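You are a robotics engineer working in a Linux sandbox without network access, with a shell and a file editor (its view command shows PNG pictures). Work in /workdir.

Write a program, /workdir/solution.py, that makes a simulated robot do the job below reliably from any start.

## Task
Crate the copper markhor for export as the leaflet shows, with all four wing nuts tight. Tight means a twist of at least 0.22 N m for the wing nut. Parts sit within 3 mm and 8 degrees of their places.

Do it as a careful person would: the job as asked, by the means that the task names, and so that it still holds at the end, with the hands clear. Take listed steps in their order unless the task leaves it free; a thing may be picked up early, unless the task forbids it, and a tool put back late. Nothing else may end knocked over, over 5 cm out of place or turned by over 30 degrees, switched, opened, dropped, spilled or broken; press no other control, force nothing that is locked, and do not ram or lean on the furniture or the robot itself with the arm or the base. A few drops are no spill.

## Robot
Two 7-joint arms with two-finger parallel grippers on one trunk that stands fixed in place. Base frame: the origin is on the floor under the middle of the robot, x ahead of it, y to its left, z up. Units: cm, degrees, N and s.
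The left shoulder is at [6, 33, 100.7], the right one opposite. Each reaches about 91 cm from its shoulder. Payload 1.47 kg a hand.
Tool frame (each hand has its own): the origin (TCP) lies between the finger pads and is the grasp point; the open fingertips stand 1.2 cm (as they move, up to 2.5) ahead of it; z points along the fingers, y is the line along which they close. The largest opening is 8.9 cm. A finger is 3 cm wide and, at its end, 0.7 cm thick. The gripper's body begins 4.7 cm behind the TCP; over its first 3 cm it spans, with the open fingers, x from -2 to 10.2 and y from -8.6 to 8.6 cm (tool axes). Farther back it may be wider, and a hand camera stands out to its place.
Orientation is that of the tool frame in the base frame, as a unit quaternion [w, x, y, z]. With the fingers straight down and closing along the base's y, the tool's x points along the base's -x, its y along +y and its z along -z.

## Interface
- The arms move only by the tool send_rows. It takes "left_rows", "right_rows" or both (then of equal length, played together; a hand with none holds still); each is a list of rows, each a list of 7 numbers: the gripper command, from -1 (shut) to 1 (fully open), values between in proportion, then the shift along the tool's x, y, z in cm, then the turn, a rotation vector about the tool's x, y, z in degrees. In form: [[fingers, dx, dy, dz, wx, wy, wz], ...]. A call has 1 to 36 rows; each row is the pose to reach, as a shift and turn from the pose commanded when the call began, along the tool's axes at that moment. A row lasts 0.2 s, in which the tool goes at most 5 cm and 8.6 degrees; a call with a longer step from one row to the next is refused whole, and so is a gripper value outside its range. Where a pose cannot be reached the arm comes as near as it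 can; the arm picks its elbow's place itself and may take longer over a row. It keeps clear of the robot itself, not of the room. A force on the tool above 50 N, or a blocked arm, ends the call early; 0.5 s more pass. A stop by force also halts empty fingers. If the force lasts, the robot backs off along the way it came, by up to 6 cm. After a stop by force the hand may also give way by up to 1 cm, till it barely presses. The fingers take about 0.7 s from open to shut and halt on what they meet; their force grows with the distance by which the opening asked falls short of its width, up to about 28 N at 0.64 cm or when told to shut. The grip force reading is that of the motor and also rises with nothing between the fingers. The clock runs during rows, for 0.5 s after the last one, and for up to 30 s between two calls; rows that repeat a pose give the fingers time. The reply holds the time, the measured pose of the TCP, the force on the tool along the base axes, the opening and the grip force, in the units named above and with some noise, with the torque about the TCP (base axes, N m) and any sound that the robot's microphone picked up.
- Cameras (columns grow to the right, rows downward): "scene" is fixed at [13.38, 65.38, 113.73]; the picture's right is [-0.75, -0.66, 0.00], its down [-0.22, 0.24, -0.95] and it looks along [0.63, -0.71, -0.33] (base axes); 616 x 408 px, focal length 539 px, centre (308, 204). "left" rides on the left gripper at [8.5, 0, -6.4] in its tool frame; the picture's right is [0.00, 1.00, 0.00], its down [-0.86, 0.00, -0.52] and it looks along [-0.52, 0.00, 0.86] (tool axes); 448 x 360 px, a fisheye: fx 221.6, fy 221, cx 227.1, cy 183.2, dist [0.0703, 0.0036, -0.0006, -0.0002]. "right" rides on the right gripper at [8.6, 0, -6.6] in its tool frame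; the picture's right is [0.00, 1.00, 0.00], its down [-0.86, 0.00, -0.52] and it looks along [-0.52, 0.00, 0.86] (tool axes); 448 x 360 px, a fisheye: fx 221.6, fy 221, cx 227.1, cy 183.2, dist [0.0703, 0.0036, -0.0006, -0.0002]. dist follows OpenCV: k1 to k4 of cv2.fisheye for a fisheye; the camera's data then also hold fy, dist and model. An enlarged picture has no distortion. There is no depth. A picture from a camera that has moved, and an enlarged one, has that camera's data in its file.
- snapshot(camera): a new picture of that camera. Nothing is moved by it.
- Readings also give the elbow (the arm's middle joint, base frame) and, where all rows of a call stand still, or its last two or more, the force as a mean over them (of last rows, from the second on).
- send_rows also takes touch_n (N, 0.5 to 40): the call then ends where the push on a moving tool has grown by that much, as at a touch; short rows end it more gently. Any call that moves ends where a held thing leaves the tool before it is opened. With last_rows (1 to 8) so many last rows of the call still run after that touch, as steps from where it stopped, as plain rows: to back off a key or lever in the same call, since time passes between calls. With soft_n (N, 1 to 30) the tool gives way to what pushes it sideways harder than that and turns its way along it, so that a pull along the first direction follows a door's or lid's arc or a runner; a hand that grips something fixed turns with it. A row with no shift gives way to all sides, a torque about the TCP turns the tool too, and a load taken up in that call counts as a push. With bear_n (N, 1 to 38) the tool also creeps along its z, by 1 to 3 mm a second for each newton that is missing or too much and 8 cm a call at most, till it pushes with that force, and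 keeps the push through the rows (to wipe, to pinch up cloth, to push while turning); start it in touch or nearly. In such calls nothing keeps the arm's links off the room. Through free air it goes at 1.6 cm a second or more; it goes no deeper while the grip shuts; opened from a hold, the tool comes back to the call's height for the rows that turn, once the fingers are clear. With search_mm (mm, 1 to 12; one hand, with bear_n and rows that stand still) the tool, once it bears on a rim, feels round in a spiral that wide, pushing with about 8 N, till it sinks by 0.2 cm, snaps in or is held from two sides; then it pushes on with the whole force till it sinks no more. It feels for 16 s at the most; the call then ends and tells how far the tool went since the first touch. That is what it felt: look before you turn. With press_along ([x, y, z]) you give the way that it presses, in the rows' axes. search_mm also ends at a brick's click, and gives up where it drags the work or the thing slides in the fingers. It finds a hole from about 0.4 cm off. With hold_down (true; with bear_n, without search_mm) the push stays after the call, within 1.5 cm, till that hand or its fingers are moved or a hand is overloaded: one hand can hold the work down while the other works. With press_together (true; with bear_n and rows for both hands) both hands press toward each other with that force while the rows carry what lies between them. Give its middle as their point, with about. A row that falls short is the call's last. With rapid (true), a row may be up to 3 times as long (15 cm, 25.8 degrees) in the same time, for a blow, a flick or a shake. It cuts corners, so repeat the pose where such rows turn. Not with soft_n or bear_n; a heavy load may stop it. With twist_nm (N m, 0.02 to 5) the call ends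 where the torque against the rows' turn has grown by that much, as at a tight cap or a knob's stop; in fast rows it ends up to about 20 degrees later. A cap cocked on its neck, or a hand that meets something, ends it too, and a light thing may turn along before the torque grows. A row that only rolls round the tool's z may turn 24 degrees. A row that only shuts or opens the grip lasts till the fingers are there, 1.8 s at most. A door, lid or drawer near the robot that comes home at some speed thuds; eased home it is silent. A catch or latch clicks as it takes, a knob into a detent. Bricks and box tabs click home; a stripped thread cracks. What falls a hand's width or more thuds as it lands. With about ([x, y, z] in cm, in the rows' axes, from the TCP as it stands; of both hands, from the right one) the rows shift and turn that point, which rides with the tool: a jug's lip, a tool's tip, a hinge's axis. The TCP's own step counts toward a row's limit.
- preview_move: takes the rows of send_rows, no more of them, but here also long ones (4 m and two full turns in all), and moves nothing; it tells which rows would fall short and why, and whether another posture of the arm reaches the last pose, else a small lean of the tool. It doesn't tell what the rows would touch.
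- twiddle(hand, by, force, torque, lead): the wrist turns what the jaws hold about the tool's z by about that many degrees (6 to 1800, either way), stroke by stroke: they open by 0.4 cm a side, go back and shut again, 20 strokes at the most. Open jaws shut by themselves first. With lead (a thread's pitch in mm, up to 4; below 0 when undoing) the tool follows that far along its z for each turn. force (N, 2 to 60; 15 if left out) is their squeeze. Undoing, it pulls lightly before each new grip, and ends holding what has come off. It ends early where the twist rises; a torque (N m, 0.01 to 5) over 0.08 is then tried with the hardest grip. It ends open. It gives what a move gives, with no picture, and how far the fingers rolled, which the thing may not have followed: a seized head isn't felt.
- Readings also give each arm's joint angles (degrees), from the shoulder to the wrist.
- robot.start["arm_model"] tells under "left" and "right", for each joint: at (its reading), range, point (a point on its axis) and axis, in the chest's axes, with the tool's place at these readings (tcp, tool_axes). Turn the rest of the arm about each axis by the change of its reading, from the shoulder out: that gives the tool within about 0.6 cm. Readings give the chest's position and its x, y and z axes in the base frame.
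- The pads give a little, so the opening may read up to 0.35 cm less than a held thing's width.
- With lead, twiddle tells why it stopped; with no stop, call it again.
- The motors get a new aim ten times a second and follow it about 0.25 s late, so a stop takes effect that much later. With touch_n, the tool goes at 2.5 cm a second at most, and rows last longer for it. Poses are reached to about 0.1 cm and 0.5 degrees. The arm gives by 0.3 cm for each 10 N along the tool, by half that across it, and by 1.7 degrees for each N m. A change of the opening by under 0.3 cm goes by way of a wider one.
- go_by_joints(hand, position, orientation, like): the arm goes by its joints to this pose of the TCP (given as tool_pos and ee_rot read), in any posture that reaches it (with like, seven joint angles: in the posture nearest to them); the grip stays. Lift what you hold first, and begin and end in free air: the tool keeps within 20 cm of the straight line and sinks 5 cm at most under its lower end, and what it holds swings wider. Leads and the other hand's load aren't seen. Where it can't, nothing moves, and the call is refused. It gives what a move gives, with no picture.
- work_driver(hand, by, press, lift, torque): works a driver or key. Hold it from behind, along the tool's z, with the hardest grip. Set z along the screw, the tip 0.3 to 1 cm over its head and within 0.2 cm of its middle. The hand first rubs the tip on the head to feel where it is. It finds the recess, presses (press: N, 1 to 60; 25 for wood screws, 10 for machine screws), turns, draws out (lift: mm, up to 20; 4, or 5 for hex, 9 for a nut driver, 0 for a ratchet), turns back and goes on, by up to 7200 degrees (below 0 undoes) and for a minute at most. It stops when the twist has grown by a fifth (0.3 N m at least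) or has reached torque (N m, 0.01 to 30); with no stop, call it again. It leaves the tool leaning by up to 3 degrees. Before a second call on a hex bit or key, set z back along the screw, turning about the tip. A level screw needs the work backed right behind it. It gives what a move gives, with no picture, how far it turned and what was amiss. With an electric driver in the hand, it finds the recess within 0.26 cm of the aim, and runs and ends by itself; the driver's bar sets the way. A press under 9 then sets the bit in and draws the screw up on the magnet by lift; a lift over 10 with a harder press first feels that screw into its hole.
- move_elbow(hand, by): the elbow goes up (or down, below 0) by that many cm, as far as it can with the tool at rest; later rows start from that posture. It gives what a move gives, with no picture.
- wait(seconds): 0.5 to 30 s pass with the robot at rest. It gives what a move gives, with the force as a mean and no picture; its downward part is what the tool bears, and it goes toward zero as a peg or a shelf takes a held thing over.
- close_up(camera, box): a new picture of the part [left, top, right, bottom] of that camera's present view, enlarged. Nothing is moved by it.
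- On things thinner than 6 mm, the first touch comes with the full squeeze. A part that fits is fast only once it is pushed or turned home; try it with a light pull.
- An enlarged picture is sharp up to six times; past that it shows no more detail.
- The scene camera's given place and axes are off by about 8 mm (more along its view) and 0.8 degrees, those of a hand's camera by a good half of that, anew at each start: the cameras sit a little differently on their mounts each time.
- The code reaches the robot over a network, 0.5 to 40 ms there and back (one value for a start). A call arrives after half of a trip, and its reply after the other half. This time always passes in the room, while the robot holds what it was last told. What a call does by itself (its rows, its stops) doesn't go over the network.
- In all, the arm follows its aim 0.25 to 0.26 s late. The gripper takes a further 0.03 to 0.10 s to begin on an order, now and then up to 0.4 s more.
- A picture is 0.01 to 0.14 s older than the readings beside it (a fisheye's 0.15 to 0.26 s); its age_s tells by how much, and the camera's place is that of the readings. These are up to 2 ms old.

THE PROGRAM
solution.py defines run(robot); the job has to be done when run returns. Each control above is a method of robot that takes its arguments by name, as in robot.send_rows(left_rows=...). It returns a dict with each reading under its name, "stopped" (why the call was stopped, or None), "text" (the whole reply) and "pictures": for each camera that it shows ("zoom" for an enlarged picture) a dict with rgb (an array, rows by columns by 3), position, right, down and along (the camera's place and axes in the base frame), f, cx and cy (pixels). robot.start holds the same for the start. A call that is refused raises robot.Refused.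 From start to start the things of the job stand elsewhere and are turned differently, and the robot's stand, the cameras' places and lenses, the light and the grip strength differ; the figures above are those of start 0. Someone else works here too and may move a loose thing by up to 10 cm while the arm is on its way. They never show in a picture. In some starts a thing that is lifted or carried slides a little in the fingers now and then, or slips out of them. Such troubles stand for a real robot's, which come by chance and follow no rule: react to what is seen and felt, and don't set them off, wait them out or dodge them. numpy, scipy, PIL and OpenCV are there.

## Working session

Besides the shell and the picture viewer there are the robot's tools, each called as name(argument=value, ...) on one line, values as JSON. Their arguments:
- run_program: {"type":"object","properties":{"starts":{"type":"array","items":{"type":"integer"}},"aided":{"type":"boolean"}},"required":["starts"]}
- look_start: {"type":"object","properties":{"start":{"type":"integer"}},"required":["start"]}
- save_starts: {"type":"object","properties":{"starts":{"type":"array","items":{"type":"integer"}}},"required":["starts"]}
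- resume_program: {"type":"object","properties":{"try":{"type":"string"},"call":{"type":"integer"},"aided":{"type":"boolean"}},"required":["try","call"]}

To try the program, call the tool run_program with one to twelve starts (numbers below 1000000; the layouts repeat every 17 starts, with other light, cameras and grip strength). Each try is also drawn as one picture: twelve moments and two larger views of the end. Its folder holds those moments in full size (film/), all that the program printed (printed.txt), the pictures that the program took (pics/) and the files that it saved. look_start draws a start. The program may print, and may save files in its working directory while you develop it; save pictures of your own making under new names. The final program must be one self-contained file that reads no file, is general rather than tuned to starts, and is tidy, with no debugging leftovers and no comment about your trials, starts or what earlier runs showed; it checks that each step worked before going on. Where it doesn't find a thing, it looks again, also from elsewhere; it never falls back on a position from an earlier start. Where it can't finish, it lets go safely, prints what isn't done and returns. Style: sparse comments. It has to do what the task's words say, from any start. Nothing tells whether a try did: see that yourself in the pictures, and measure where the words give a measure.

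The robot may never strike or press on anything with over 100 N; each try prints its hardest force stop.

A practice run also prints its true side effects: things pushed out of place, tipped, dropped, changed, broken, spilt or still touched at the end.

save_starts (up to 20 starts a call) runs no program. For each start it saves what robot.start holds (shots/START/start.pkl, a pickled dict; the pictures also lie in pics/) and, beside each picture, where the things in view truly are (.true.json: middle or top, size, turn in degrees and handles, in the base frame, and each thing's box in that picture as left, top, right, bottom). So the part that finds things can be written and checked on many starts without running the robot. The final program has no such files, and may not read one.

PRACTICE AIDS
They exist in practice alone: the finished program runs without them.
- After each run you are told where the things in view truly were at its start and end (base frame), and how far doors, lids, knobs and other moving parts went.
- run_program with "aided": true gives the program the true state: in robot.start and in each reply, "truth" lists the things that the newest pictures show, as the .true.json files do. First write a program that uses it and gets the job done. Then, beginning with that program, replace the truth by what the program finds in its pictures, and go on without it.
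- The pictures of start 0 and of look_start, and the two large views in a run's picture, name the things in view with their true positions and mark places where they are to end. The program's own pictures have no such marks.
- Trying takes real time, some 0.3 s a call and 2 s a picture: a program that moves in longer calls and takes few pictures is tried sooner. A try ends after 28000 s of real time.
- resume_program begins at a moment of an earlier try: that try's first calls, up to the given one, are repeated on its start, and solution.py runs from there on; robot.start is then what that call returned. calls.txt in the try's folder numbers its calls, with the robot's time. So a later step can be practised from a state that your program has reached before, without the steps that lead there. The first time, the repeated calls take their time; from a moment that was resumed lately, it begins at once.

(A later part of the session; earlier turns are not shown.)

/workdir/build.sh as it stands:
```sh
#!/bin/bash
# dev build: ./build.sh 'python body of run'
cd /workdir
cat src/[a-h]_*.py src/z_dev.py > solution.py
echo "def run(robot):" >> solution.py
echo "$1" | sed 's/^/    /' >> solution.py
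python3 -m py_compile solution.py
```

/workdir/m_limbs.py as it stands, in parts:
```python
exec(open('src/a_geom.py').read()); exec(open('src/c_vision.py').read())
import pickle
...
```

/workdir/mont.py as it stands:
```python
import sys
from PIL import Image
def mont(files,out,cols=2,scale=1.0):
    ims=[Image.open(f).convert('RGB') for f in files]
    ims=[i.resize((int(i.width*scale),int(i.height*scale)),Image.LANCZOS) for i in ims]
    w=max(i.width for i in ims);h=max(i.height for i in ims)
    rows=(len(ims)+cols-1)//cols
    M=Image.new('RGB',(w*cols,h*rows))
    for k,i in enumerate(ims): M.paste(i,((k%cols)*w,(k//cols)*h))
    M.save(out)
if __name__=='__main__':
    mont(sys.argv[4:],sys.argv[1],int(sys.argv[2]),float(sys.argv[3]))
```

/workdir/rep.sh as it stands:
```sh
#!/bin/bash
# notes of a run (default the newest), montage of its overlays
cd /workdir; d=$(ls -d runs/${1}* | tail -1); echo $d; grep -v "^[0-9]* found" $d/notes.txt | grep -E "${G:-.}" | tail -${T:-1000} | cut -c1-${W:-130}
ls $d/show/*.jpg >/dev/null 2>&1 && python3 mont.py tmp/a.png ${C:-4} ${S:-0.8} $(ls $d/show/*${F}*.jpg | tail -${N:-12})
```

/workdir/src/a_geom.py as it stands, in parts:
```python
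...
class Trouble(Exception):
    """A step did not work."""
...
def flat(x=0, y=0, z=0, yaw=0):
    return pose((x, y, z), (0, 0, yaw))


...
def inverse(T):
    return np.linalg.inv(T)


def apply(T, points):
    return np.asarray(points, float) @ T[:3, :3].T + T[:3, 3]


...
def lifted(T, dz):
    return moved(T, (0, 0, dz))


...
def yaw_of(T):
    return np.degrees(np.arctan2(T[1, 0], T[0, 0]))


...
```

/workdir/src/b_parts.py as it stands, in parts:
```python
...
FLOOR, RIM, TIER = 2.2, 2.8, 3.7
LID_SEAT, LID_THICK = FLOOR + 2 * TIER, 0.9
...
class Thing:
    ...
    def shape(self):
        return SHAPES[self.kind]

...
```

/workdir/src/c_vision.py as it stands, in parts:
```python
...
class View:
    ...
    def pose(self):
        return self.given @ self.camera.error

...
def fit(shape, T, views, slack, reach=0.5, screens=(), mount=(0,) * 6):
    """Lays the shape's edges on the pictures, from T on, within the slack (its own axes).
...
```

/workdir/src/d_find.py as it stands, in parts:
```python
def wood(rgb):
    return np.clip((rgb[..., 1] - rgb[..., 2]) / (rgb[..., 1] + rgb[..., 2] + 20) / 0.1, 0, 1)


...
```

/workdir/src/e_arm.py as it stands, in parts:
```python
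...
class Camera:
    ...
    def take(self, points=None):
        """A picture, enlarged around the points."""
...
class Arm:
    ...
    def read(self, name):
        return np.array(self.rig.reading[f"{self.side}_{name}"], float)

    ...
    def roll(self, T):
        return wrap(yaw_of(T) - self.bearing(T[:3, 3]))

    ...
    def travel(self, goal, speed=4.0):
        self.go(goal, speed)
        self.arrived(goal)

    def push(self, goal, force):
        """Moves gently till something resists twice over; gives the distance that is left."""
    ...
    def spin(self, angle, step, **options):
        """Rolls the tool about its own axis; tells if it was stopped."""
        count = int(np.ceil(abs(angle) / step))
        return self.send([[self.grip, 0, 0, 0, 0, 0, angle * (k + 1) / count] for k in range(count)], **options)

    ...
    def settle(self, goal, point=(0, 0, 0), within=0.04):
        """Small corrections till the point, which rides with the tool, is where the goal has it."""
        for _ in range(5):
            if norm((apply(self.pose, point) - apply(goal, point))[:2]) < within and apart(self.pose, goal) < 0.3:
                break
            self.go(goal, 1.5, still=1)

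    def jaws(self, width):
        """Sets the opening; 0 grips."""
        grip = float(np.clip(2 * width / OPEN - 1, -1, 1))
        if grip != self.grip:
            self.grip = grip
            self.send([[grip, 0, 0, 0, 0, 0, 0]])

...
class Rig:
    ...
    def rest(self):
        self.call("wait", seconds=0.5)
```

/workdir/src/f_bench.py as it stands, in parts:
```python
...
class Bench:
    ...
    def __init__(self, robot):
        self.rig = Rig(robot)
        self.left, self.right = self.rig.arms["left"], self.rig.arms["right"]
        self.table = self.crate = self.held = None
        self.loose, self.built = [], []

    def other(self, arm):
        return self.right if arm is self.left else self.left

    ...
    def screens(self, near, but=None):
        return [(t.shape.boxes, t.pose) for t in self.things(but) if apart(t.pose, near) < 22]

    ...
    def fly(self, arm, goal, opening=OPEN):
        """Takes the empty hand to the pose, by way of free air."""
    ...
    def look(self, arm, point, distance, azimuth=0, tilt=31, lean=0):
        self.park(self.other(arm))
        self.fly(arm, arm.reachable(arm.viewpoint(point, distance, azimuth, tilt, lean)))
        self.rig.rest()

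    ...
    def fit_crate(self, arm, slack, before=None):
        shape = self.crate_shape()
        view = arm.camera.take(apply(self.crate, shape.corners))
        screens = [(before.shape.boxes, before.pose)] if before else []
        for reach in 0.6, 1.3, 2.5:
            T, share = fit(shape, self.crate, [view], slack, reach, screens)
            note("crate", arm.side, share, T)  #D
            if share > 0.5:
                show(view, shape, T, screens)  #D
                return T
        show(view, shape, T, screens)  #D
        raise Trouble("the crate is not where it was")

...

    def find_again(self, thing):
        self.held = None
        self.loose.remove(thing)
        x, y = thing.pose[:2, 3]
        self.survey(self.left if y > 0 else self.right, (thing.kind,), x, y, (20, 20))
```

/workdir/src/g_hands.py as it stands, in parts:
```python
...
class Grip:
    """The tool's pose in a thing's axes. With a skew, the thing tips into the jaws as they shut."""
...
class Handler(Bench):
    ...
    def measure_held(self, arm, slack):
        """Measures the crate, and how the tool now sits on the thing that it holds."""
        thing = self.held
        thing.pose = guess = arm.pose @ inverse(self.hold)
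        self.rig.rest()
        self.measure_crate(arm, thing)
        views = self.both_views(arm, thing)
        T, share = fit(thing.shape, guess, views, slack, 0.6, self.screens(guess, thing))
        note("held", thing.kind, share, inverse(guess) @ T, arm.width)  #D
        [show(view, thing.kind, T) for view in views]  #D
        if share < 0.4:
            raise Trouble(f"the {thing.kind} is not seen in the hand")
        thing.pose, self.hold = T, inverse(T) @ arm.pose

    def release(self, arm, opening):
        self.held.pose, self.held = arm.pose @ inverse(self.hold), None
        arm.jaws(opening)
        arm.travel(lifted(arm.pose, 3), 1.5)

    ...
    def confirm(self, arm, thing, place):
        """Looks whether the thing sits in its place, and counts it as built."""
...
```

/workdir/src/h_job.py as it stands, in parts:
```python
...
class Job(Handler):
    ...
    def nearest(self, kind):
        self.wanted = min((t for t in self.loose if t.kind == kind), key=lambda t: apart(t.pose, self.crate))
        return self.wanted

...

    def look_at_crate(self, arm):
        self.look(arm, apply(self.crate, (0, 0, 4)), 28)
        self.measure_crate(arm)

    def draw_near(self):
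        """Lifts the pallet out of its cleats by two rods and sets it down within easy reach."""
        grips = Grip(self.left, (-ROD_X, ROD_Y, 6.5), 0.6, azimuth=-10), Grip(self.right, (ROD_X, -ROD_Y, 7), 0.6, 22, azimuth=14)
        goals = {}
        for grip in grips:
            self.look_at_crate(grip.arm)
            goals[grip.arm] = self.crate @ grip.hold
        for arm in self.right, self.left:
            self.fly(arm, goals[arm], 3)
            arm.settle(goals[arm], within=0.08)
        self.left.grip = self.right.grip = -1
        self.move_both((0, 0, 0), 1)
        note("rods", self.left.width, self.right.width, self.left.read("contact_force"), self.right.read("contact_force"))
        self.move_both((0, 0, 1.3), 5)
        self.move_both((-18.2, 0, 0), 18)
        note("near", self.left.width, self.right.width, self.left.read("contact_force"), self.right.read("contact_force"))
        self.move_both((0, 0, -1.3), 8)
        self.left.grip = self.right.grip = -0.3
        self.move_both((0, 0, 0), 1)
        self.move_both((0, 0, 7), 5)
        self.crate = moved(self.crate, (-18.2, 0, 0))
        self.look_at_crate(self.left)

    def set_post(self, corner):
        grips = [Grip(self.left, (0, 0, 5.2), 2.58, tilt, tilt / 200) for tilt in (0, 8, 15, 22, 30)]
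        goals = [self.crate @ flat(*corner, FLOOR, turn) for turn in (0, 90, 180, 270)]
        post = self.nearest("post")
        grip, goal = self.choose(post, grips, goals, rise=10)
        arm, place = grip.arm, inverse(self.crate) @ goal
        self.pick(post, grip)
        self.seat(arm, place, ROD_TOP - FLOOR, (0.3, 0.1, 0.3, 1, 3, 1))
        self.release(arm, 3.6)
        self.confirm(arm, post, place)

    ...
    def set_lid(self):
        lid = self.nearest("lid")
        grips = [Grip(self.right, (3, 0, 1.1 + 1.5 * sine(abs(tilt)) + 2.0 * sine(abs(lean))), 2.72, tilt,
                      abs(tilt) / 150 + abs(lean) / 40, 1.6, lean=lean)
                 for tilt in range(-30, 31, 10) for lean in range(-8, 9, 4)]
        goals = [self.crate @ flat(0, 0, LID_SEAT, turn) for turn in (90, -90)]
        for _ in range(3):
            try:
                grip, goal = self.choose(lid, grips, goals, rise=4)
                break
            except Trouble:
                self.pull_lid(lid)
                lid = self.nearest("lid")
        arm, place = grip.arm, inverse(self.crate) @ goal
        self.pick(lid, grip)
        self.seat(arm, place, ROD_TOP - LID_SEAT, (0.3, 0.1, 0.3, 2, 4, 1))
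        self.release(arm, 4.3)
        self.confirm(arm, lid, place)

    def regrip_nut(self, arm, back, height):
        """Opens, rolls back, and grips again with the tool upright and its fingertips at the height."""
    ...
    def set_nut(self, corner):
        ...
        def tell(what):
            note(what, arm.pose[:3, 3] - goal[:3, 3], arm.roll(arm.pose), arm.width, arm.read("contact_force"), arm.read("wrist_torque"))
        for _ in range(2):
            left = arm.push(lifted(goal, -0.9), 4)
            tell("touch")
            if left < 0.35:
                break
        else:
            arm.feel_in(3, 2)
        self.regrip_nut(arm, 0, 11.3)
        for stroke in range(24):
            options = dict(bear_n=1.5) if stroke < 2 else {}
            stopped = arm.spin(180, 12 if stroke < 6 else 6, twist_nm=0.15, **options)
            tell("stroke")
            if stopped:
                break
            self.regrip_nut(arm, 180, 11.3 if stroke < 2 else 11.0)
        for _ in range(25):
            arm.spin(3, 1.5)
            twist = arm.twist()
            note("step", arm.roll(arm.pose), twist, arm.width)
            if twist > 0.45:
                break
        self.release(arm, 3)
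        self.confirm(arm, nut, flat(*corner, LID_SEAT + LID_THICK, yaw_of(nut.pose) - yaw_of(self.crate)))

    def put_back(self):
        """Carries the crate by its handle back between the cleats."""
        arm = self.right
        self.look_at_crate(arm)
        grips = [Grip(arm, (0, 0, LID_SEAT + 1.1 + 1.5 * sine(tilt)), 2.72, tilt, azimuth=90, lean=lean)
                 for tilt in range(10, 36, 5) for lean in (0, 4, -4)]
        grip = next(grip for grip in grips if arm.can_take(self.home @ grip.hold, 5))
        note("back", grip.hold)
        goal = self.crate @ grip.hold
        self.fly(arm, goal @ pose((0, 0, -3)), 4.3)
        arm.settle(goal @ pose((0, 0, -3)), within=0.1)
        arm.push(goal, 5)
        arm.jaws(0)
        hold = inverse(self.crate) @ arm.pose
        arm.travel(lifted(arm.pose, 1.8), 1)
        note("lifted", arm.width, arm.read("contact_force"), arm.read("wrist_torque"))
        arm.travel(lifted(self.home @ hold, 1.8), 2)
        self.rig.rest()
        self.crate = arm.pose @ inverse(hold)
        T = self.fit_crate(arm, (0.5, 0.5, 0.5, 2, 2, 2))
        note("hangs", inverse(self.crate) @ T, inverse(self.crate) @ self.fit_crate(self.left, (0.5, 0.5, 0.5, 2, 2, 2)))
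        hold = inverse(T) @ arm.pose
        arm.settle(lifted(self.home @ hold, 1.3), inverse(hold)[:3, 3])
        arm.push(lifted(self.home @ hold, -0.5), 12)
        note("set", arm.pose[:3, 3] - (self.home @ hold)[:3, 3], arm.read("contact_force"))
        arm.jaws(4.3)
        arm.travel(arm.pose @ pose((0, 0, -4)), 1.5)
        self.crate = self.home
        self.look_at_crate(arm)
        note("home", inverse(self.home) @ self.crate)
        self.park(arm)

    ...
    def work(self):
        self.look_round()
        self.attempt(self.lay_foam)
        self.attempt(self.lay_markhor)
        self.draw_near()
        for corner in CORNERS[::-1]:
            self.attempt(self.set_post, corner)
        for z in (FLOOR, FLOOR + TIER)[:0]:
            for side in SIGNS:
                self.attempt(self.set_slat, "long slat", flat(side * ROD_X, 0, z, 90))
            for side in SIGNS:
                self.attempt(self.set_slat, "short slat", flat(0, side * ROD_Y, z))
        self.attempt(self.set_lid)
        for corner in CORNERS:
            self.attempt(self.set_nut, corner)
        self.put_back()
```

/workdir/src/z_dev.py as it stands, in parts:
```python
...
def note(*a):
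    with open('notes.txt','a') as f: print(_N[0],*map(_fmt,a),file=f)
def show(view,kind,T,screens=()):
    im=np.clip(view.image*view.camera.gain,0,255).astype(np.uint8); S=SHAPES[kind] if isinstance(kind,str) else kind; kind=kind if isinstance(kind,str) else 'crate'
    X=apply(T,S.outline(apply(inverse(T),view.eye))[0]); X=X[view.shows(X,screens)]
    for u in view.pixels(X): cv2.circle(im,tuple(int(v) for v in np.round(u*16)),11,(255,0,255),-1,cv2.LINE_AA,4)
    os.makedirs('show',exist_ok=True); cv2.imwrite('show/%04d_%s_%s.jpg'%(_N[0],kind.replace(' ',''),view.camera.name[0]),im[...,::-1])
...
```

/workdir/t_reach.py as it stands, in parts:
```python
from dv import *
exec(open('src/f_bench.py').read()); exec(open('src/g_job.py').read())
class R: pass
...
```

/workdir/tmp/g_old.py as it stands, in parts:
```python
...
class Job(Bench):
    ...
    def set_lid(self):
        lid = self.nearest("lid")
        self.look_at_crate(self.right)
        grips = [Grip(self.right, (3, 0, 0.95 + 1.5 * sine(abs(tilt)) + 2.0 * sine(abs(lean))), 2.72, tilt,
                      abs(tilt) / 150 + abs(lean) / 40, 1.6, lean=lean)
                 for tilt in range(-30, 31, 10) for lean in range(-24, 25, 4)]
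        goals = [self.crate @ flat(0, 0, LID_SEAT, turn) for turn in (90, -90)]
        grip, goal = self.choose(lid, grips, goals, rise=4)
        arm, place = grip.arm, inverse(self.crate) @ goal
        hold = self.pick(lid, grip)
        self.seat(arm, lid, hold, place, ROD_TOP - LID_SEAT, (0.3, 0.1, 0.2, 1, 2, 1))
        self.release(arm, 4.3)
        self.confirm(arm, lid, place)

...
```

run_program(starts=[1,6])

```text
start 1: the program ran to its end; ended at 411 s after 319 calls; force stops 0; side effects: cr lid is still touched; picture: runs/024_start1/film.png
truly, at the start (base frame, cm): foam bed middle [58.2, 3.6, 75.6], turned -89.0 degrees; copper markhor miniature middle [56.1, -9.0, 76.0], turned 2.0 degrees; grooved post middle [57.6, 18.8, 77.7], turned -113.0 degrees; grooved post middle [69.0, 14.6, 77.7], turned -87.0 degrees; grooved post middle [66.4, 19.5, 77.7], turned -51.0 degrees; grooved post middle [58.3, 11.1, 77.7], turned -65.0 degrees; long slat middle [72.3, 28.1, 75.8], turned -82.0 degrees; long slat middle [77.0, 25.0, 75.8], turned -90.0 degrees; long slat middle [80.5, 25.0, 75.8], turned -90.0 degrees; long slat middle [84.0, 25.0, 75.8], turned -90.0 degrees; short slat middle [56.0, 31.5, 75.8], turned -90.0 degrees; short slat middle [59.5, 31.5, 75.8], turned -90.0 degrees; short slat middle [63.0, 31.5, 75.8], turned -90.0 degrees; short slat middle [66.5, 31.5, 75.8], turned -90.0 degrees; crate lid middle [75.1, -32.7, 75.2], turned -114.0 degrees; wing nut middle [55.7, -25.4, 74.9], turned -124.0 degrees
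truly, at the end (base frame, cm): foam bed middle [57.2, -5.2, 77.8], turned -89.0 degrees; copper markhor miniature middle [57.1, -5.7, 79.6], turned 1.0 degrees; grooved post middle [50.7, 4.0, 79.9], turned -89.0 degrees; grooved post middle [63.7, -14.5, 79.9], turned 0.0 degrees; grooved post middle [50.8, -14.6, 79.9], turned -89.0 degrees; grooved post middle [63.5, 4.3, 79.9], turned 1.0 degrees; long slat middle [72.3, 28.1, 75.8], turned -82.0 degrees; long slat middle [77.0, 25.0, 75.8], turned -90.0 degrees; long slat middle [80.5, 25.0, 75.8], turned -90.0 degrees; long slat middle [84.0, 25.0, 75.8], turned -90.0 degrees; short slat middle [56.0, 31.5, 75.8], turned -90.0 degrees; short slat middle [59.5, 31.5, 75.8], turned -90.0 degrees; short slat middle [63.0, 31.5, 75.8], turned -90.0 degrees; short slat middle [66.5, 31.5, 75.8], turned -90.0 degrees; crate lid middle [57.2, -6.0, 87.8], turned -89.0 degrees; wing nut middle [55.7, -25.4, 74.9], turned -124.0 degrees
FAILED the crate is not where it was

start 6: the program ran to its end; ended at 1239 s after 844 calls; force stops 0; side effects: none; picture: runs/024_start6/film.png
truly, at the start (base frame, cm): foam bed middle [57.8, 5.7, 75.6], turned -85.0 degrees; copper markhor miniature middle [59.3, -12.6, 76.0], turned 8.0 degrees; grooved post middle [53.8, 18.7, 77.7], turned -113.0 degrees; grooved post middle [52.6, 13.8, 77.7], turned -78.0 degrees; grooved post middle [68.5, 19.8, 77.7], turned -98.0 degrees; grooved post middle [66.0, 13.4, 77.7], turned -87.0 degrees; long slat middle [72.0, 22.5, 75.8], turned -91.0 degrees; long slat middle [87.9, 24.6, 75.8], turned -83.0 degrees; long slat middle [76.3, 26.8, 75.8], turned -96.0 degrees; long slat middle [92.5, 24.2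, 75.8], turned -100.0 degrees; short slat middle [56.0, 31.5, 75.8], turned -90.0 degrees; short slat middle [59.5, 31.5, 75.8], turned -90.0 degrees; short slat middle [63.0, 31.5, 75.8], turned -90.0 degrees; short slat middle [66.5, 31.5, 75.8], turned -90.0 degrees; crate lid middle [73.4, -37.1, 75.2], turned -96.0 degrees; wing nut middle [58.7, -26.1, 74.9], turned -63.0 degrees
truly, at the end (base frame, cm): foam bed middle [53.9, -1.3, 77.8], turned -115.0 degrees; copper markhor miniature middle [53.5, -1.7, 79.6], turned -25.0 degrees; grooved post middle [52.0, 9.9, 79.9], turned -115.0 degrees; grooved post middle [63.6, 4.5, 79.9], turned -24.0 degrees; grooved post middle [44.1, -7.1, 79.9], turned 155.0 degrees; long slat middle [72.0, 22.5, 75.8], turned -91.0 degrees; long slat middle [87.9, 24.6, 75.8], turned -83.0 degrees; long slat middle [76.3, 26.8, 75.8], turned -96.0 degrees; long slat middle [92.5, 24.2, 75.8], turned -100.0 degrees; short slat middle [56.0, 31.5, 75.8], turned -90.0 degrees; short slat middle [59.5, 31.5, 75.8], turned -90.0 degrees; short slat middle [63.0, 31.5, 75.8], turned -90.0 degrees; short slat middle [66.5, 31.5, 75.8], turned -90.0 degrees; crate lid middle [53.8, -1.3, 84.8], turned -115.0 degrees; wing nut middle [44.1, -7.1, 85.3], turned 55.0 degrees; wing nut middle [52.0, 9.9, 85.3], turned 78.0 degrees
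FAILED the crate is not where it was
```

```bash
cd /workdir && grep -A200 -m1 -E "choose lid|pulled" runs/024_start1/notes.txt | cut -c1-110;  for s in 6; do grep -A300 -m1 -E "choose wing" runs/024_start$s/notes.txt | grep -v -E "saved|found|crate left|carry|choose|check|gripped" | awk '/ step /{printf "%s:%s ",$3,$4; next} /stroke/{printf "%s ",$5; next}{print}' | cut -c1-500; done; F= N=5 C=5 S=0.7 T=0 ./rep.sh 024_start1
```

```text
288 choose lid right <3.00 0.00 3.57|180.0 0.0 0.0> <57.21 -5.22 83.34|0.0 0.0 90.7> 0.66
296 check lid 0.95 <-0.04 -0.03 -0.02|0.0 0.0 -0.1>
300 gripped lid 2.79 <0.08 -0.14 -0.06|-0.1 0.1 0.0> [-1.00 -0.80 0.70]
301 carry [2.24 10.84 12.97 12.96 12.96 12.95]
305 crate right 0.57 <57.15 -6.10 73.73|0.0 0.0 0.8>
307 crate left 0.78 <56.97 -5.02 73.95|-0.0 0.2 0.7>
308 held lid 0.62 <-0.00 0.07 -0.08|0.4 0.3 0.1> 2.79
313 aim [0.01 0.10 0.35] [-0.22 0.10 -0.27]
314 down [0.07 -0.09 2.01] [0.40 -0.10 -2.00]
315 felt [-0.21 0.10 -0.11] [-1.60 -0.10 0.90]
319 crate right 0.25 <57.25 -6.92 73.74|0.0 0.0 1.4>
319 crate right 0.00 <57.15 -6.10 73.73|0.0 0.0 0.8>
319 crate right 0.00 <57.15 -6.10 73.73|0.0 0.0 0.8>
319 TROUBLE the crate is not where it was
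319 FAILED Trouble the crate is not where it was
312 crate right 0.75 <57.23 -4.98 73.78|0.0 0.0 -0.3>
315 held wing nut 0.96 <0.12 0.08 0.04|-0.0 0.1 -0.8> 1.38
318 touch [0.05 0.08 -0.06] 110.08 1.38 [-0.30 0.00 0.60] [-0.03 0.01 0.01]
319 touch [0.05 0.08 -0.06] 110.08 1.38 [-0.40 0.30 -0.10] [-0.02 0.01 0.02]
320   ~ row 3 (right hand): it sank and bears again, or is held from two sides []
320 felt [-0.05 -0.19 -0.62] [0.30 -0.50 1.30]
-0.73] -0.78] -0.69] -1.00] -1.01] -1.01] -0.99] -1.03] -1.05] -1.02] -1.03] -1.03] 373   ~ row 6 (right hand): the torque grew by the amount asked []
-0.98] 77.79:0.11 74.87:0.13 71.86:0.11 69.11:0.14 65.85:0.19 63.15:0.18 59.88:0.22 57.22:0.26 53.99:0.26 51.05:0.30 48.09:0.33 44.98:0.29 42.13:0.35 39.30:0.43 36.37:0.46 422 crate right 0.85 <57.43 -5.18 73.77|0.0 0.0 -2.0>
425 confirm wing nut 0.65 <-0.08 -0.35 -0.02|0.9 1.9 3.3>
440 crate right 0.60 <57.44 -5.12 73.69|0.0 0.0 -1.6>
443 held wing nut 0.86 <0.09 0.02 0.00|-0.0 0.2 0.3> 1.41
445 touch [0.03 -0.08 -0.58] 110.34 1.41 [1.30 -0.10 0.00] [-0.04 -0.01 0.02]
-0.92] -0.88] -0.88] -1.10] -1.13] -1.09] -1.17] -1.10] -1.12] -1.11] -1.08] -1.05] 499   ~ row 6 (right hand): the torque grew by the amount asked []
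-1.13] 75.99:0.06 72.99:0.12 69.93:0.15 67.04:0.15 64.23:0.18 61.12:0.20 58.10:0.23 55.17:0.24 52.17:0.30 49.08:0.26 46.23:0.34 43.37:0.36 40.35:0.41 37.25:0.48 545 crate right 0.73 <57.09 -5.01 73.81|0.0 0.0 -3.5>
548 confirm wing nut 0.63 <-0.19 -0.21 -0.04|1.2 -0.0 4.4>
562 crate right 0.71 <57.18 -5.06 73.78|0.0 0.0 -3.9>
565 held wing nut 0.84 <0.11 0.04 0.04|-0.0 0.1 -0.3> 1.39
571 touch [0.05 -0.02 -0.58] 110.19 1.39 [1.50 0.20 0.30] [-0.08 0.02 -0.02]
-0.65] -0.78] -0.88] -1.04] -1.04] -1.02] -1.03] -1.06] -0.98] -1.05] -0.99] -1.17] 625   ~ row 6 (right hand): the torque grew by the amount asked []
-0.98] 79.27:0.09 76.27:0.10 73.43:0.11 70.20:0.14 67.52:0.13 64.60:0.24 61.43:0.21 58.65:0.26 55.78:0.28 52.60:0.30 49.71:0.30 46.71:0.42 43.86:0.47 668 crate right 0.68 <57.10 -5.02 73.83|0.0 0.0 -3.7>
671 confirm wing nut 0.69 <0.05 -0.22 0.23|0.9 -2.9 3.4>
686 crate right 0.74 <57.06 -4.95 73.69|0.0 0.0 -4.0>
689 held wing nut 0.86 <0.11 0.08 0.02|-0.1 0.3 -0.3> 1.43
691 touch [0.06 -0.02 -0.60] 110.38 1.43 [0.10 0.00 1.00] [0.02 -0.01 0.00]
-0.66] -0.73] -0.75] -1.04] -1.03] -1.08] -1.05] -1.04] -1.04] -1.01] -1.04] -1.07] 743   ~ row 6 (right hand): the torque grew by the amount asked []
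-0.95] 74.54:0.13 71.60:0.13 68.26:0.12 65.41:0.20 62.33:0.18 59.81:0.20 56.73:0.24 53.89:0.28 50.87:0.27 47.76:0.23 44.72:0.33 41.82:0.37 38.68:0.38 35.62:0.31 32.56:0.33 29.93:0.40 26.59:0.34 23.90:0.37 20.68:0.39 17.56:0.39 15.04:0.46 810 crate right 0.18 <56.32 -4.28 73.80|0.0 0.0 -6.6>
810 crate right 0.21 <57.44 -3.72 73.53|0.0 0.0 -5.6>
810 crate right 0.22 <55.40 -2.99 73.48|0.0 0.0 -10.8>
810 TROUBLE the crate is not where it was
822 TROUBLE there is no way to grip the wing nut
831 TROUBLE there is no way to grip the wing nut
844 crate right 0.20 <57.08 -4.74 73.76|0.0 0.0 -3.3>
844 crate right 0.27 <56.05 -4.64 73.62|0.0 0.0 -4.2>
844 crate right 0.25 <56.45 -4.96 73.68|0.0 0.0 -1.8>
844 FAILED Trouble the crate is not where it was
runs/024_start1
```

View /workdir/tmp/a.png

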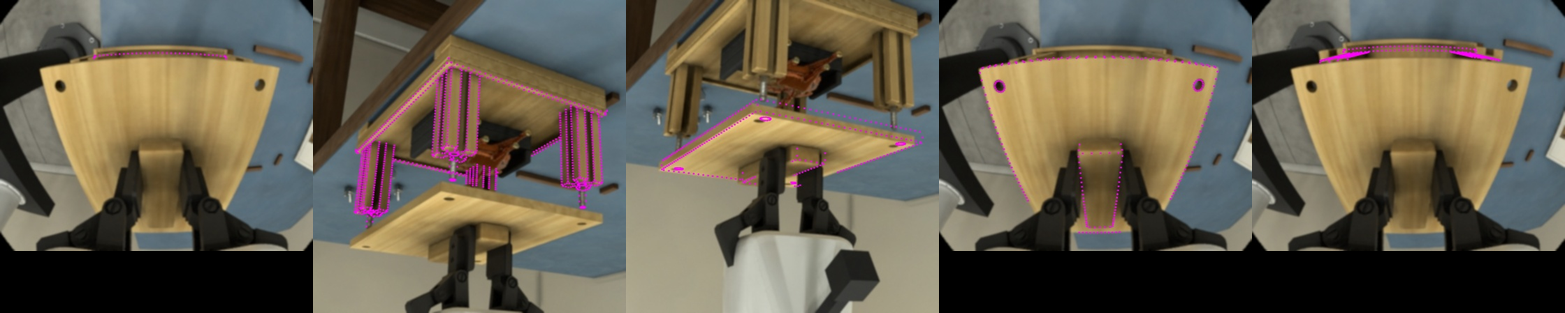

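```bash
cd /workdir && python3 - <<'E'
s=open('src/c_vision.py').read()
s=s.replace('''def wood(rgb)''','''def refit(shape, T, views, slack, enough, screens=(), tries=12):
    """Fits from T, and while too little is found from poses around it; gives the best."""
    best, dice = fit(shape, T, views, slack, 0.6, screens), np.random.default_rng(0)
    for k in range(tries):
        if best[1] > enough:
            break
        jolt = dice.normal(0, slack) * min(k / 2, 2)
        start, _ = fit(shape, T @ pose(jolt[:3], jolt[3:]), views, 2 * np.array(slack), 1.3, screens)
        best = max(best, fit(shape, start, views, slack, 0.4, screens), key=lambda found: found[1])
    return best


def wood(rgb)''')
open('src/c_vision.py','w').write(s)

s=open('src/f_bench.py').read()
a=s.index("        for reach in 0.6, 1.3, 2.5:"); b=s.index("    def find_again")
s=s[:a]+'''        T, share = refit(shape, self.crate, [view], slack, 0.55, screens)
        note("crate", arm.side, share, T)  #D
        show(view, shape, T, screens)  #D
        if share < 0.45:
            raise Trouble("the crate is not where it was")
        return T

    def measure_crate(self, arm, before=None):
        self.crate = self.fit_crate(arm, (0.5, 0.5, 0.1, 0, 0, 2), before)

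    def look_at_crate(self, arm):
        self.look(arm, apply(self.crate, (0, 0, 4)), 28)
        self.measure_crate(arm)

    def watch(self, arm, thing=None):
        """Measures the crate from both hands, and so how their cameras differ; a held lid hides it from its own."""
        seen = self.fit_crate(self.other(arm), (0.5,) * 6, thing)
        if thing and thing.kind == "lid":
            T = self.bias @ seen
            self.crate = flat(*T[:3, 3], yaw_of(T))
        else:
            self.measure_crate(arm, thing)
            self.bias = self.crate @ inverse(seen)

    def both_views(self, arm, thing):
        """Pictures of a thing at the crate from the hand at work and from the parked one."""
        self.rig.rest()
        self.watch(arm, thing)
        views = [hand.camera.take(apply(thing.pose, thing.shape.corners)) for hand in (arm, self.other(arm))]
        views[1].given = self.bias @ views[1].given
        return views

'''+s[b:]
s=s.replace("self.table = self.crate = self.held = None","self.table = self.crate = self.bias = self.held = self.hold = None")
open('src/f_bench.py','w').write(s)

s=open('src/g_hands.py').read()
s=s.replace('''        self.rig.rest()
        self.measure_crate(arm, thing)
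        views = self.both_views(arm, thing)
        T, share = fit(thing.shape, guess, views, slack, 0.6, self.screens(guess, thing))''','''        views = self.both_views(arm, thing)
        T, share = refit(thing.shape, guess, views, slack, 0.55, self.screens(guess, thing))''')
s=s.replace('''        self.rig.rest()
        self.measure_crate(arm, thing)
        goal = self.crate @ place
        views = self.both_views(arm, thing)''','''        views = self.both_views(arm, thing)
        goal = self.crate @ place''')
open('src/g_hands.py','w').write(s)

s=open('src/h_job.py').read()
a=s.index("    def look_at_crate"); b=s.index("    def draw_near")
s=s[:a]+s[b:]
s=s.replace('''                lid = self.nearest("lid")
        arm,''','''                lid = self.nearest("lid")
        self.look_at_crate(self.right)
        self.watch(self.right)
        arm,''').replace('''        self.look_at_crate(self.right)
        self.watch(self.right)
        arm, place = grip.arm, inverse(self.crate) @ goal
''','''        arm, place = grip.arm, inverse(self.crate) @ goal
        self.look_at_crate(arm)
        self.watch(arm)
''')
a=s.index("        self.regrip_nut(arm, 0, 11.3)"); b=s.index("    def put_back")
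s=s[:a]+'''        self.regrip_nut(arm, 0, 11.3)
        self.held = None
        for stroke in range(30):
            options = dict(bear_n=1.5) if stroke < 2 else {}
            stopped = arm.spin(max(arm.roll(arm.pose) + 70, 5), 15, twist_nm=0.15, **options)
            tell("stroke")
            if stopped and self.tighten(arm):
                break
            if arm.roll(arm.pose) < -55:
                self.regrip_nut(arm, 180, 11.3 if stroke < 2 else 11.0)
        self.held = nut
        self.release(arm, 3)
        self.confirm(arm, nut, flat(*corner, LID_SEAT + LID_THICK, yaw_of(arm.pose) + 20 - yaw_of(self.crate)))

    def tighten(self, arm):
        hard = 0
        for _ in range(25):
            arm.spin(3, 1.5)
            twist = arm.read("wrist_torque")[2]
            if twist > 0.22:
                twist, hard = arm.twist(), hard + 1
            note("step", arm.roll(arm.pose), twist, arm.width)
            if twist > 0.32 or hard > 8 and twist > 0.26:
                return True
        return False

    def retighten(self, place):
        arm = self.right
        goals = [self.crate @ place @ flat(yaw=turn) @ Grip(arm, (0, 0, 0.5), 1.41).hold for turn in (0, 180)]
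        goal = min(goals, key=lambda T: abs(arm.roll(T) - 20))
        self.fly(arm, lifted(goal, 4), 4.4)
        arm.travel(goal)
        arm.settle(goal, within=0.08)
        arm.jaws(0)
        note("again", arm.width)
        self.tighten(arm)
        arm.jaws(3)
        arm.travel(lifted(arm.pose, 3))
        self.measure_crate(arm)

'''+s[b:]
a=s.index("        self.rig.rest()\n        self.crate = arm.pose @ inverse(hold)"); b=s.index("        arm.jaws(4.3)\n        arm.travel(arm.pose @ pose((0, 0, -4)), 1.5)")
s=s[:a]+'''        self.rig.rest()
        self.crate = arm.pose @ inverse(hold)
        T = self.fit_crate(arm, (0.5, 0.5, 0.5, 1, 1, 2))
        note("hangs", inverse(self.crate) @ T, inverse(self.crate) @ self.fit_crate(self.left, (0.5, 0.5, 0.5, 1, 1, 2)))
        hold = inverse(T) @ arm.pose
        for x, y in (0, 0), (-1, 0), (1, 0), (0, -1), (0, 1), (-1, -1), (-1, 1), (1, -1), (1, 1):
            goal = self.home @ flat(0.25 * x, 0.25 * y) @ hold
            arm.settle(lifted(goal, 1.2), inverse(hold)[:3, 3], 0.08)
            left = arm.push(lifted(goal, -0.5), 12) - 0.5
            note("set", arm.pose[:3, 3] - goal[:3, 3], arm.read("contact_force"))
            if left < 0.3:
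                break
'''+s[b:]
s=s.replace("        self.put_back()","        for kind, place in self.built[-4:]:\n            self.retighten(place)\n        self.put_back()")
s=s.replace("(FLOOR, FLOOR + TIER)[:0]","FLOOR, FLOOR + TIER")
open('src/h_job.py','w').write(s)
E
./build.sh 'job=make_job(robot); dev(job.work)'
```

```text
(no output)
```

run_program(starts=[0,1,2,4,5,6])

```text
start 0: the program ran to its end; ended at 123 s after 78 calls; force stops 0; side effects: cr bed is still touched; picture: runs/025_start0/film.png
truly, at the start (base frame, cm): foam bed middle [59.7, 5.6, 75.6], turned -99.0 degrees; copper markhor miniature middle [60.2, -9.6, 76.0], turned 9.0 degrees; grooved post middle [55.4, 22.3, 77.7], turned -68.0 degrees; grooved post middle [67.2, 19.1, 77.7], turned -64.0 degrees; grooved post middle [69.4, 13.8, 77.7], turned -74.0 degrees; grooved post middle [57.6, 12.8, 77.7], turned -64.0 degrees; long slat middle [73.5, 25.0, 75.8], turned -90.0 degrees; long slat middle [77.0, 25.0, 75.8], turned -90.0 degrees; long slat middle [80.5, 25.0, 75.8], turned -90.0 degrees; long slat middle [86.1, 18.8, 75.8], turned -73.0 degrees; short slat middle [56.0, 31.5, 75.8], turned -90.0 degrees; short slat middle [59.5, 31.5, 75.8], turned -90.0 degrees; short slat middle [63.0, 31.5, 75.8], turned -90.0 degrees; short slat middle [66.5, 31.5, 75.8], turned -90.0 degrees; crate lid middle [72.8, -35.5, 75.2], turned -99.0 degrees; wing nut middle [61.1, -23.6, 74.9], turned -92.0 degrees
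truly, at the end (base frame, cm): foam bed middle [75.4, -5.0, 79.8], turned 90.0 degrees; copper markhor miniature middle [60.2, -9.6, 76.0], turned 9.0 degrees; grooved post middle [55.4, 22.3, 77.7], turned -68.0 degrees; grooved post middle [67.2, 19.1, 77.7], turned -64.0 degrees; grooved post middle [69.4, 13.8, 77.7], turned -74.0 degrees; grooved post middle [57.6, 12.8, 77.7], turned -64.0 degrees; long slat middle [73.5, 25.0, 75.8], turned -90.0 degrees; long slat middle [77.0, 25.0, 75.8], turned -90.0 degrees; long slat middle [80.5, 25.0, 75.8], turned -90.0 degrees; long slat middle [86.1, 18.8, 75.8], turned -73.0 degrees; short slat middle [56.0, 31.5, 75.8], turned -90.0 degrees; short slat middle [59.5, 31.5, 75.8], turned -90.0 degrees; short slat middle [63.0, 31.5, 75.8], turned -90.0 degrees; short slat middle [66.5, 31.5, 75.8], turned -90.0 degrees; crate lid middle [72.8, -35.5, 75.2], turned -99.0 degrees; wing nut middle [61.1, -23.6, 74.9], turned -92.0 degrees
FAILED name 'refit' is not defined

start 1: the program ran to its end; ended at 121 s after 79 calls; force stops 0; side effects: cr bed is still touched; picture: runs/025_start1/film.png
truly, at the start (base frame, cm): foam bed middle [58.2, 3.6, 75.6], turned -89.0 degrees; copper markhor miniature middle [56.1, -9.0, 76.0], turned 2.0 degrees; grooved post middle [57.6, 18.8, 77.7], turned -113.0 degrees; grooved post middle [69.0, 14.6, 77.7], turned -87.0 degrees; grooved post middle [66.4, 19.5, 77.7], turned -51.0 degrees; grooved post middle [58.3, 11.1, 77.7], turned -65.0 degrees; long slat middle [72.3, 28.1, 75.8], turned -82.0 degrees; long slat middle [77.0, 25.0, 75.8], turned -90.0 degrees; long slat middle [80.5, 25.0, 75.8], turned -90.0 degrees; long slat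 middle [84.0, 25.0, 75.8], turned -90.0 degrees; short slat middle [56.0, 31.5, 75.8], turned -90.0 degrees; short slat middle [59.5, 31.5, 75.8], turned -90.0 degrees; short slat middle [63.0, 31.5, 75.8], turned -90.0 degrees; short slat middle [66.5, 31.5, 75.8], turned -90.0 degrees; crate lid middle [75.1, -32.7, 75.2], turned -114.0 degrees; wing nut middle [55.7, -25.4, 74.9], turned -124.0 degrees
truly, at the end (base frame, cm): foam bed middle [75.5, -5.0, 79.8], turned -90.0 degrees; copper markhor miniature middle [56.1, -9.0, 76.0], turned 2.0 degrees; grooved post middle [57.6, 18.8, 77.7], turned -113.0 degrees; grooved post middle [69.0, 14.6, 77.7], turned -87.0 degrees; grooved post middle [66.4, 19.5, 77.7], turned -51.0 degrees; grooved post middle [58.3, 11.1, 77.7], turned -65.0 degrees; long slat middle [72.3, 28.1, 75.8], turned -82.0 degrees; long slat middle [77.0, 25.0, 75.8], turned -90.0 degrees; long slat middle [80.5, 25.0, 75.8], turned -90.0 degrees; long slat middle [84.0, 25.0, 75.8], turned -90.0 degrees; short slat middle [56.0, 31.5, 75.8], turned -90.0 degrees; short slat middle [59.5, 31.5, 75.8], turned -90.0 degrees; short slat middle [63.0, 31.5, 75.8], turned -90.0 degrees; short slat middle [66.5, 31.5, 75.8], turned -90.0 degrees; crate lid middle [75.1, -32.7, 75.2], turned -114.0 degrees; wing nut middle [55.7, -25.4, 74.9], turned -124.0 degrees
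FAILED name 'refit' is not defined

start 2: the program ran to its end; ended at 117 s after 77 calls; force stops 0; side effects: cr bed is still touched; picture: runs/025_start2/film.png
truly, at the start (base frame, cm): foam bed middle [57.6, 9.3, 75.6], turned -81.0 degrees; copper markhor miniature middle [57.7, -10.9, 76.0], turned 6.0 degrees; grooved post middle [55.4, 21.6, 77.7], turned -116.0 degrees; grooved post middle [71.6, 10.8, 77.7], turned -86.0 degrees; grooved post middle [69.8, 16.3, 77.7], turned -67.0 degrees; grooved post middle [63.6, 19.0, 77.7], turned -121.0 degrees; long slat middle [73.5, 25.0, 75.8], turned -90.0 degrees; long slat middle [77.0, 25.0, 75.8], turned -90.0 degrees; long slat middle [80.5, 25.0, 75.8], turned -90.0 degrees; long slat middle [84.0, 25.0, 75.8], turned -90.0 degrees; short slat middle [56.0, 31.5, 75.8], turned -90.0 degrees; short slat middle [59.5, 31.5, 75.8], turned -90.0 degrees; short slat middle [63.0, 31.5, 75.8], turned -90.0 degrees; short slat middle [66.5, 31.5, 75.8], turned -90.0 degrees; crate lid middle [77.3, -30.7, 75.2], turned -71.0 degrees; wing nut middle [59.8, -22.5, 74.9], turned -85.0 degrees
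truly, at the end (base frame, cm): foam bed middle [75.5, -5.0, 80.0], turned -90.0 degrees; copper markhor miniature middle [57.7, -10.9, 76.0], turned 6.0 degrees; grooved post middle [55.4, 21.6, 77.7], turned -116.0 degrees; grooved post middle [71.6, 10.8, 77.7], turned -86.0 degrees; grooved post middle [69.8, 16.3, 77.7], turned -67.0 degrees; grooved post middle [63.6, 19.0, 77.7], turned -121.0 degrees; long slat middle [73.5, 25.0, 75.8], turned -90.0 degrees; long slat middle [77.0, 25.0, 75.8], turned -90.0 degrees; long slat middle [80.5, 25.0, 75.8], turned -90.0 degrees; long slat middle [84.0, 25.0, 75.8], turned -90.0 degrees; short slat middle [56.0, 31.5, 75.8], turned -90.0 degrees; short slat middle [59.5, 31.5, 75.8], turned -90.0 degrees; short slat middle [63.0, 31.5, 75.8], turned -90.0 degrees; short slat middle [66.5, 31.5, 75.8], turned -90.0 degrees; crate lid middle [77.3, -30.7, 75.2], turned -71.0 degrees; wing nut middle [59.8, -22.5, 74.9], turned -85.0 degrees
FAILED name 'refit' is not defined

start 4: the program ran to its end; ended at 121 s after 81 calls; force stops 0; side effects: cr bed is still touched; picture: runs/025_start4/film.png
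truly, at the start (base frame, cm): foam bed middle [56.7, 8.8, 75.6], turned -85.0 degrees; copper markhor miniature middle [55.9, -10.6, 76.0], turned -1.0 degrees; grooved post middle [56.3, 19.8, 77.7], turned -80.0 degrees; grooved post middle [63.1, 22.5, 77.7], turned -107.0 degrees; grooved post middle [70.0, 11.5, 77.7], turned -121.0 degrees; grooved post middle [65.3, 17.0, 77.7], turned -82.0 degrees; long slat middle [71.3, 27.9, 75.8], turned -77.0 degrees; long slat middle [90.6, 12.7, 75.8], turned -114.0 degrees; long slat middle [77.5, 27.2, 75.8], turned -85.0 degrees; long slat middle [84.1, 23.9, 75.8], turned -90.0 degrees; short slat middle [56.0, 31.5, 75.8], turned -90.0 degrees; short slat middle [59.5, 31.5, 75.8], turned -90.0 degrees; short slat middle [63.0, 31.5, 75.8], turned -90.0 degrees; short slat middle [66.5, 31.5, 75.8], turned -90.0 degrees; crate lid middle [74.0, -33.8, 75.2], turned -95.0 degrees; wing nut middle [57.0, -26.5, 74.9], turned -93.0 degrees
truly, at the end (base frame, cm): foam bed middle [75.5, -4.9, 80.0], turned -89.0 degrees; copper markhor miniature middle [55.9, -10.6, 76.0], turned -1.0 degrees; grooved post middle [56.3, 19.8, 77.7], turned -80.0 degrees; grooved post middle [63.1, 22.5, 77.7], turned -107.0 degrees; grooved post middle [70.0, 11.5, 77.7], turned -121.0 degrees; grooved post middle [65.3, 17.0, 77.7], turned -82.0 degrees; long slat middle [71.3, 27.9, 75.8], turned -77.0 degrees; long slat middle [90.6, 12.7, 75.8], turned -114.0 degrees; long slat middle [77.5, 27.2, 75.8], turned -85.0 degrees; long slat middle [84.1, 23.9, 75.8], turned -90.0 degrees; short slat middle [56.0, 31.5, 75.8], turned -90.0 degrees; short slat middle [59.5, 31.5, 75.8], turned -90.0 degrees; short slat middle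 [63.0, 31.5, 75.8], turned -90.0 degrees; short slat middle [66.5, 31.5, 75.8], turned -90.0 degrees; crate lid middle [74.0, -33.8, 75.2], turned -95.0 degrees; wing nut middle [57.0, -26.5, 74.9], turned -93.0 degrees
FAILED name 'refit' is not defined

start 5: the program ran to its end; ended at 119 s after 77 calls; force stops 0; side effects: cr bed is still touched; picture: runs/025_start5/film.png
truly, at the start (base frame, cm): foam bed middle [57.2, 6.2, 75.6], turned -102.0 degrees; copper markhor miniature middle [57.0, -11.3, 76.0], turned 11.0 degrees; grooved post middle [55.2, 21.8, 77.7], turned -93.0 degrees; grooved post middle [63.1, 19.2, 77.7], turned -105.0 degrees; grooved post middle [54.9, 17.4, 77.7], turned -103.0 degrees; grooved post middle [72.9, 10.2, 77.7], turned -95.0 degrees; long slat middle [71.8, 22.0, 75.8], turned -111.0 degrees; long slat middle [77.0, 25.0, 75.8], turned -90.0 degrees; long slat middle [80.5, 25.0, 75.8], turned -90.0 degrees; long slat middle [84.0, 25.0, 75.8], turned -90.0 degrees; short slat middle [56.0, 31.5, 75.8], turned -90.0 degrees; short slat middle [59.5, 31.5, 75.8], turned -90.0 degrees; short slat middle [63.0, 31.5, 75.8], turned -90.0 degrees; short slat middle [66.5, 31.5, 75.8], turned -90.0 degrees; crate lid middle [76.1, -31.5, 75.2], turned -84.0 degrees; wing nut middle [63.5, -26.0, 74.9], turned -71.0 degrees
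truly, at the end (base frame, cm): foam bed middle [75.6, -4.7, 79.6], turned -90.0 degrees; copper markhor miniature middle [57.0, -11.3, 76.0], turned 11.0 degrees; grooved post middle [55.2, 21.8, 77.7], turned -93.0 degrees; grooved post middle [63.1, 19.2, 77.7], turned -105.0 degrees; grooved post middle [54.9, 17.4, 77.7], turned -103.0 degrees; grooved post middle [72.9, 10.2, 77.7], turned -95.0 degrees; long slat middle [71.8, 22.0, 75.8], turned -111.0 degrees; long slat middle [77.0, 25.0, 75.8], turned -90.0 degrees; long slat middle [80.5, 25.0, 75.8], turned -90.0 degrees; long slat middle [84.0, 25.0, 75.8], turned -90.0 degrees; short slat middle [56.0, 31.5, 75.8], turned -90.0 degrees; short slat middle [59.5, 31.5, 75.8], turned -90.0 degrees; short slat middle [63.0, 31.5, 75.8], turned -90.0 degrees; short slat middle [66.5, 31.5, 75.8], turned -90.0 degrees; crate lid middle [76.1, -31.5, 75.2], turned -84.0 degrees; wing nut middle [63.5, -26.0, 74.9], turned -71.0 degrees
FAILED name 'refit' is not defined

start 6: the program ran to its end; ended at 118 s after 79 calls; force stops 0; side effects: cr bed is still touched; picture: runs/025_start6/film.png
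truly, at the start (base frame, cm): foam bed middle [57.8, 5.7, 75.6], turned -85.0 degrees; copper markhor miniature middle [59.3, -12.6, 76.0], turned 8.0 degrees; grooved post middle [53.8, 18.7, 77.7], turned -113.0 degrees; grooved post middle [52.6, 13.8, 77.7], turned -78.0 degrees; grooved post middle [68.5, 19.8, 77.7], turned -98.0 degrees; grooved post middle [66.0, 13.4, 77.7], turned -87.0 degrees; long slat middle [72.0, 22.5, 75.8], turned -91.0 degrees; long slat middle [87.9, 24.6, 75.8], turned -83.0 degrees; long slat middle [76.3, 26.8, 75.8], turned -96.0 degrees; long slat middle [92.5, 24.2, 75.8], turned -100.0 degrees; short slat middle [56.0, 31.5, 75.8], turned -90.0 degrees; short slat middle [59.5, 31.5, 75.8], turned -90.0 degrees; short slat middle [63.0, 31.5, 75.8], turned -90.0 degrees; short slat middle [66.5, 31.5, 75.8], turned -90.0 degrees; crate lid middle [73.4, -37.1, 75.2], turned -96.0 degrees; wing nut middle [58.7, -26.1, 74.9], turned -63.0 degrees
truly, at the end (base frame, cm): foam bed middle [75.6, -5.0, 79.8], turned -90.0 degrees; copper markhor miniature middle [59.3, -12.6, 76.0], turned 8.0 degrees; grooved post middle [53.8, 18.7, 77.7], turned -113.0 degrees; grooved post middle [52.6, 13.8, 77.7], turned -78.0 degrees; grooved post middle [68.5, 19.8, 77.7], turned -98.0 degrees; grooved post middle [66.0, 13.4, 77.7], turned -87.0 degrees; long slat middle [72.0, 22.5, 75.8], turned -91.0 degrees; long slat middle [87.9, 24.6, 75.8], turned -83.0 degrees; long slat middle [76.3, 26.8, 75.8], turned -96.0 degrees; long slat middle [92.5, 24.2, 75.8], turned -100.0 degrees; short slat middle [56.0, 31.5, 75.8], turned -90.0 degrees; short slat middle [59.5, 31.5, 75.8], turned -90.0 degrees; short slat middle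 [63.0, 31.5, 75.8], turned -90.0 degrees; short slat middle [66.5, 31.5, 75.8], turned -90.0 degrees; crate lid middle [73.4, -37.1, 75.2], turned -96.0 degrees; wing nut middle [58.7, -26.1, 74.9], turned -63.0 degrees
FAILED name 'refit' is not defined
```

```bash
cd /workdir && cat >> src/c_vision.py <<'E'
def refit(shape, T, views, slack, enough, screens=(), tries=12):
    """Fits from T, and while too little is found from poses around it; gives the best."""
    best, dice = fit(shape, T, views, slack, 0.6, screens), np.random.default_rng(0)
    for k in range(tries):
        if best[1] > enough:
            break
        jolt = dice.normal(0, slack) * min(k / 2, 2)
        start, _ = fit(shape, T @ pose(jolt[:3], jolt[3:]), views, 2 * np.array(slack), 1.3, screens)
        best = max(best, fit(shape, start, views, slack, 0.4, screens), key=lambda found: found[1])
    return best


E
cat > lint.py <<'E'
import ast,builtins,dis,types,re
src=open('solution.py').read(); code=compile(src,'s','exec'); G={'__name__':'x'}; exec(code,G)
def walk(c):
    for i in dis.get_instructions(c):
        if i.opname=='LOAD_GLOBAL' and i.argval not in G and not hasattr(builtins,i.argval): print('UNDEFINED',i.argval,c.co_name)
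    for k in c.co_consts:
        if isinstance(k,types.CodeType): walk(k)
walk(code)
tree=ast.parse(src)
defs={n.name for n in ast.walk(tree) if isinstance(n,ast.FunctionDef)}|{n.attr for n in ast.walk(tree) if isinstance(n,ast.Attribute) and isinstance(n.ctx,ast.Store)}
for n in ast.walk(tree):
    if isinstance(n,ast.Attribute) and isinstance(n.value,ast.Name) and n.value.id in('self','arm','thing','grip','job','giver','taker','view') and n.attr not in defs and n.attr!='__dict__': print('ATTR?',n.value.id,n.attr,n.lineno)
E
sed -i 's/python3 -m py_compile solution.py/python3 lint.py/' build.sh; ./build.sh 'job=make_job(robot); dev(job.work)'; tail -3 src/c_vision.py | cat -A | tail -3
```

```text
    return best$
$
$
```

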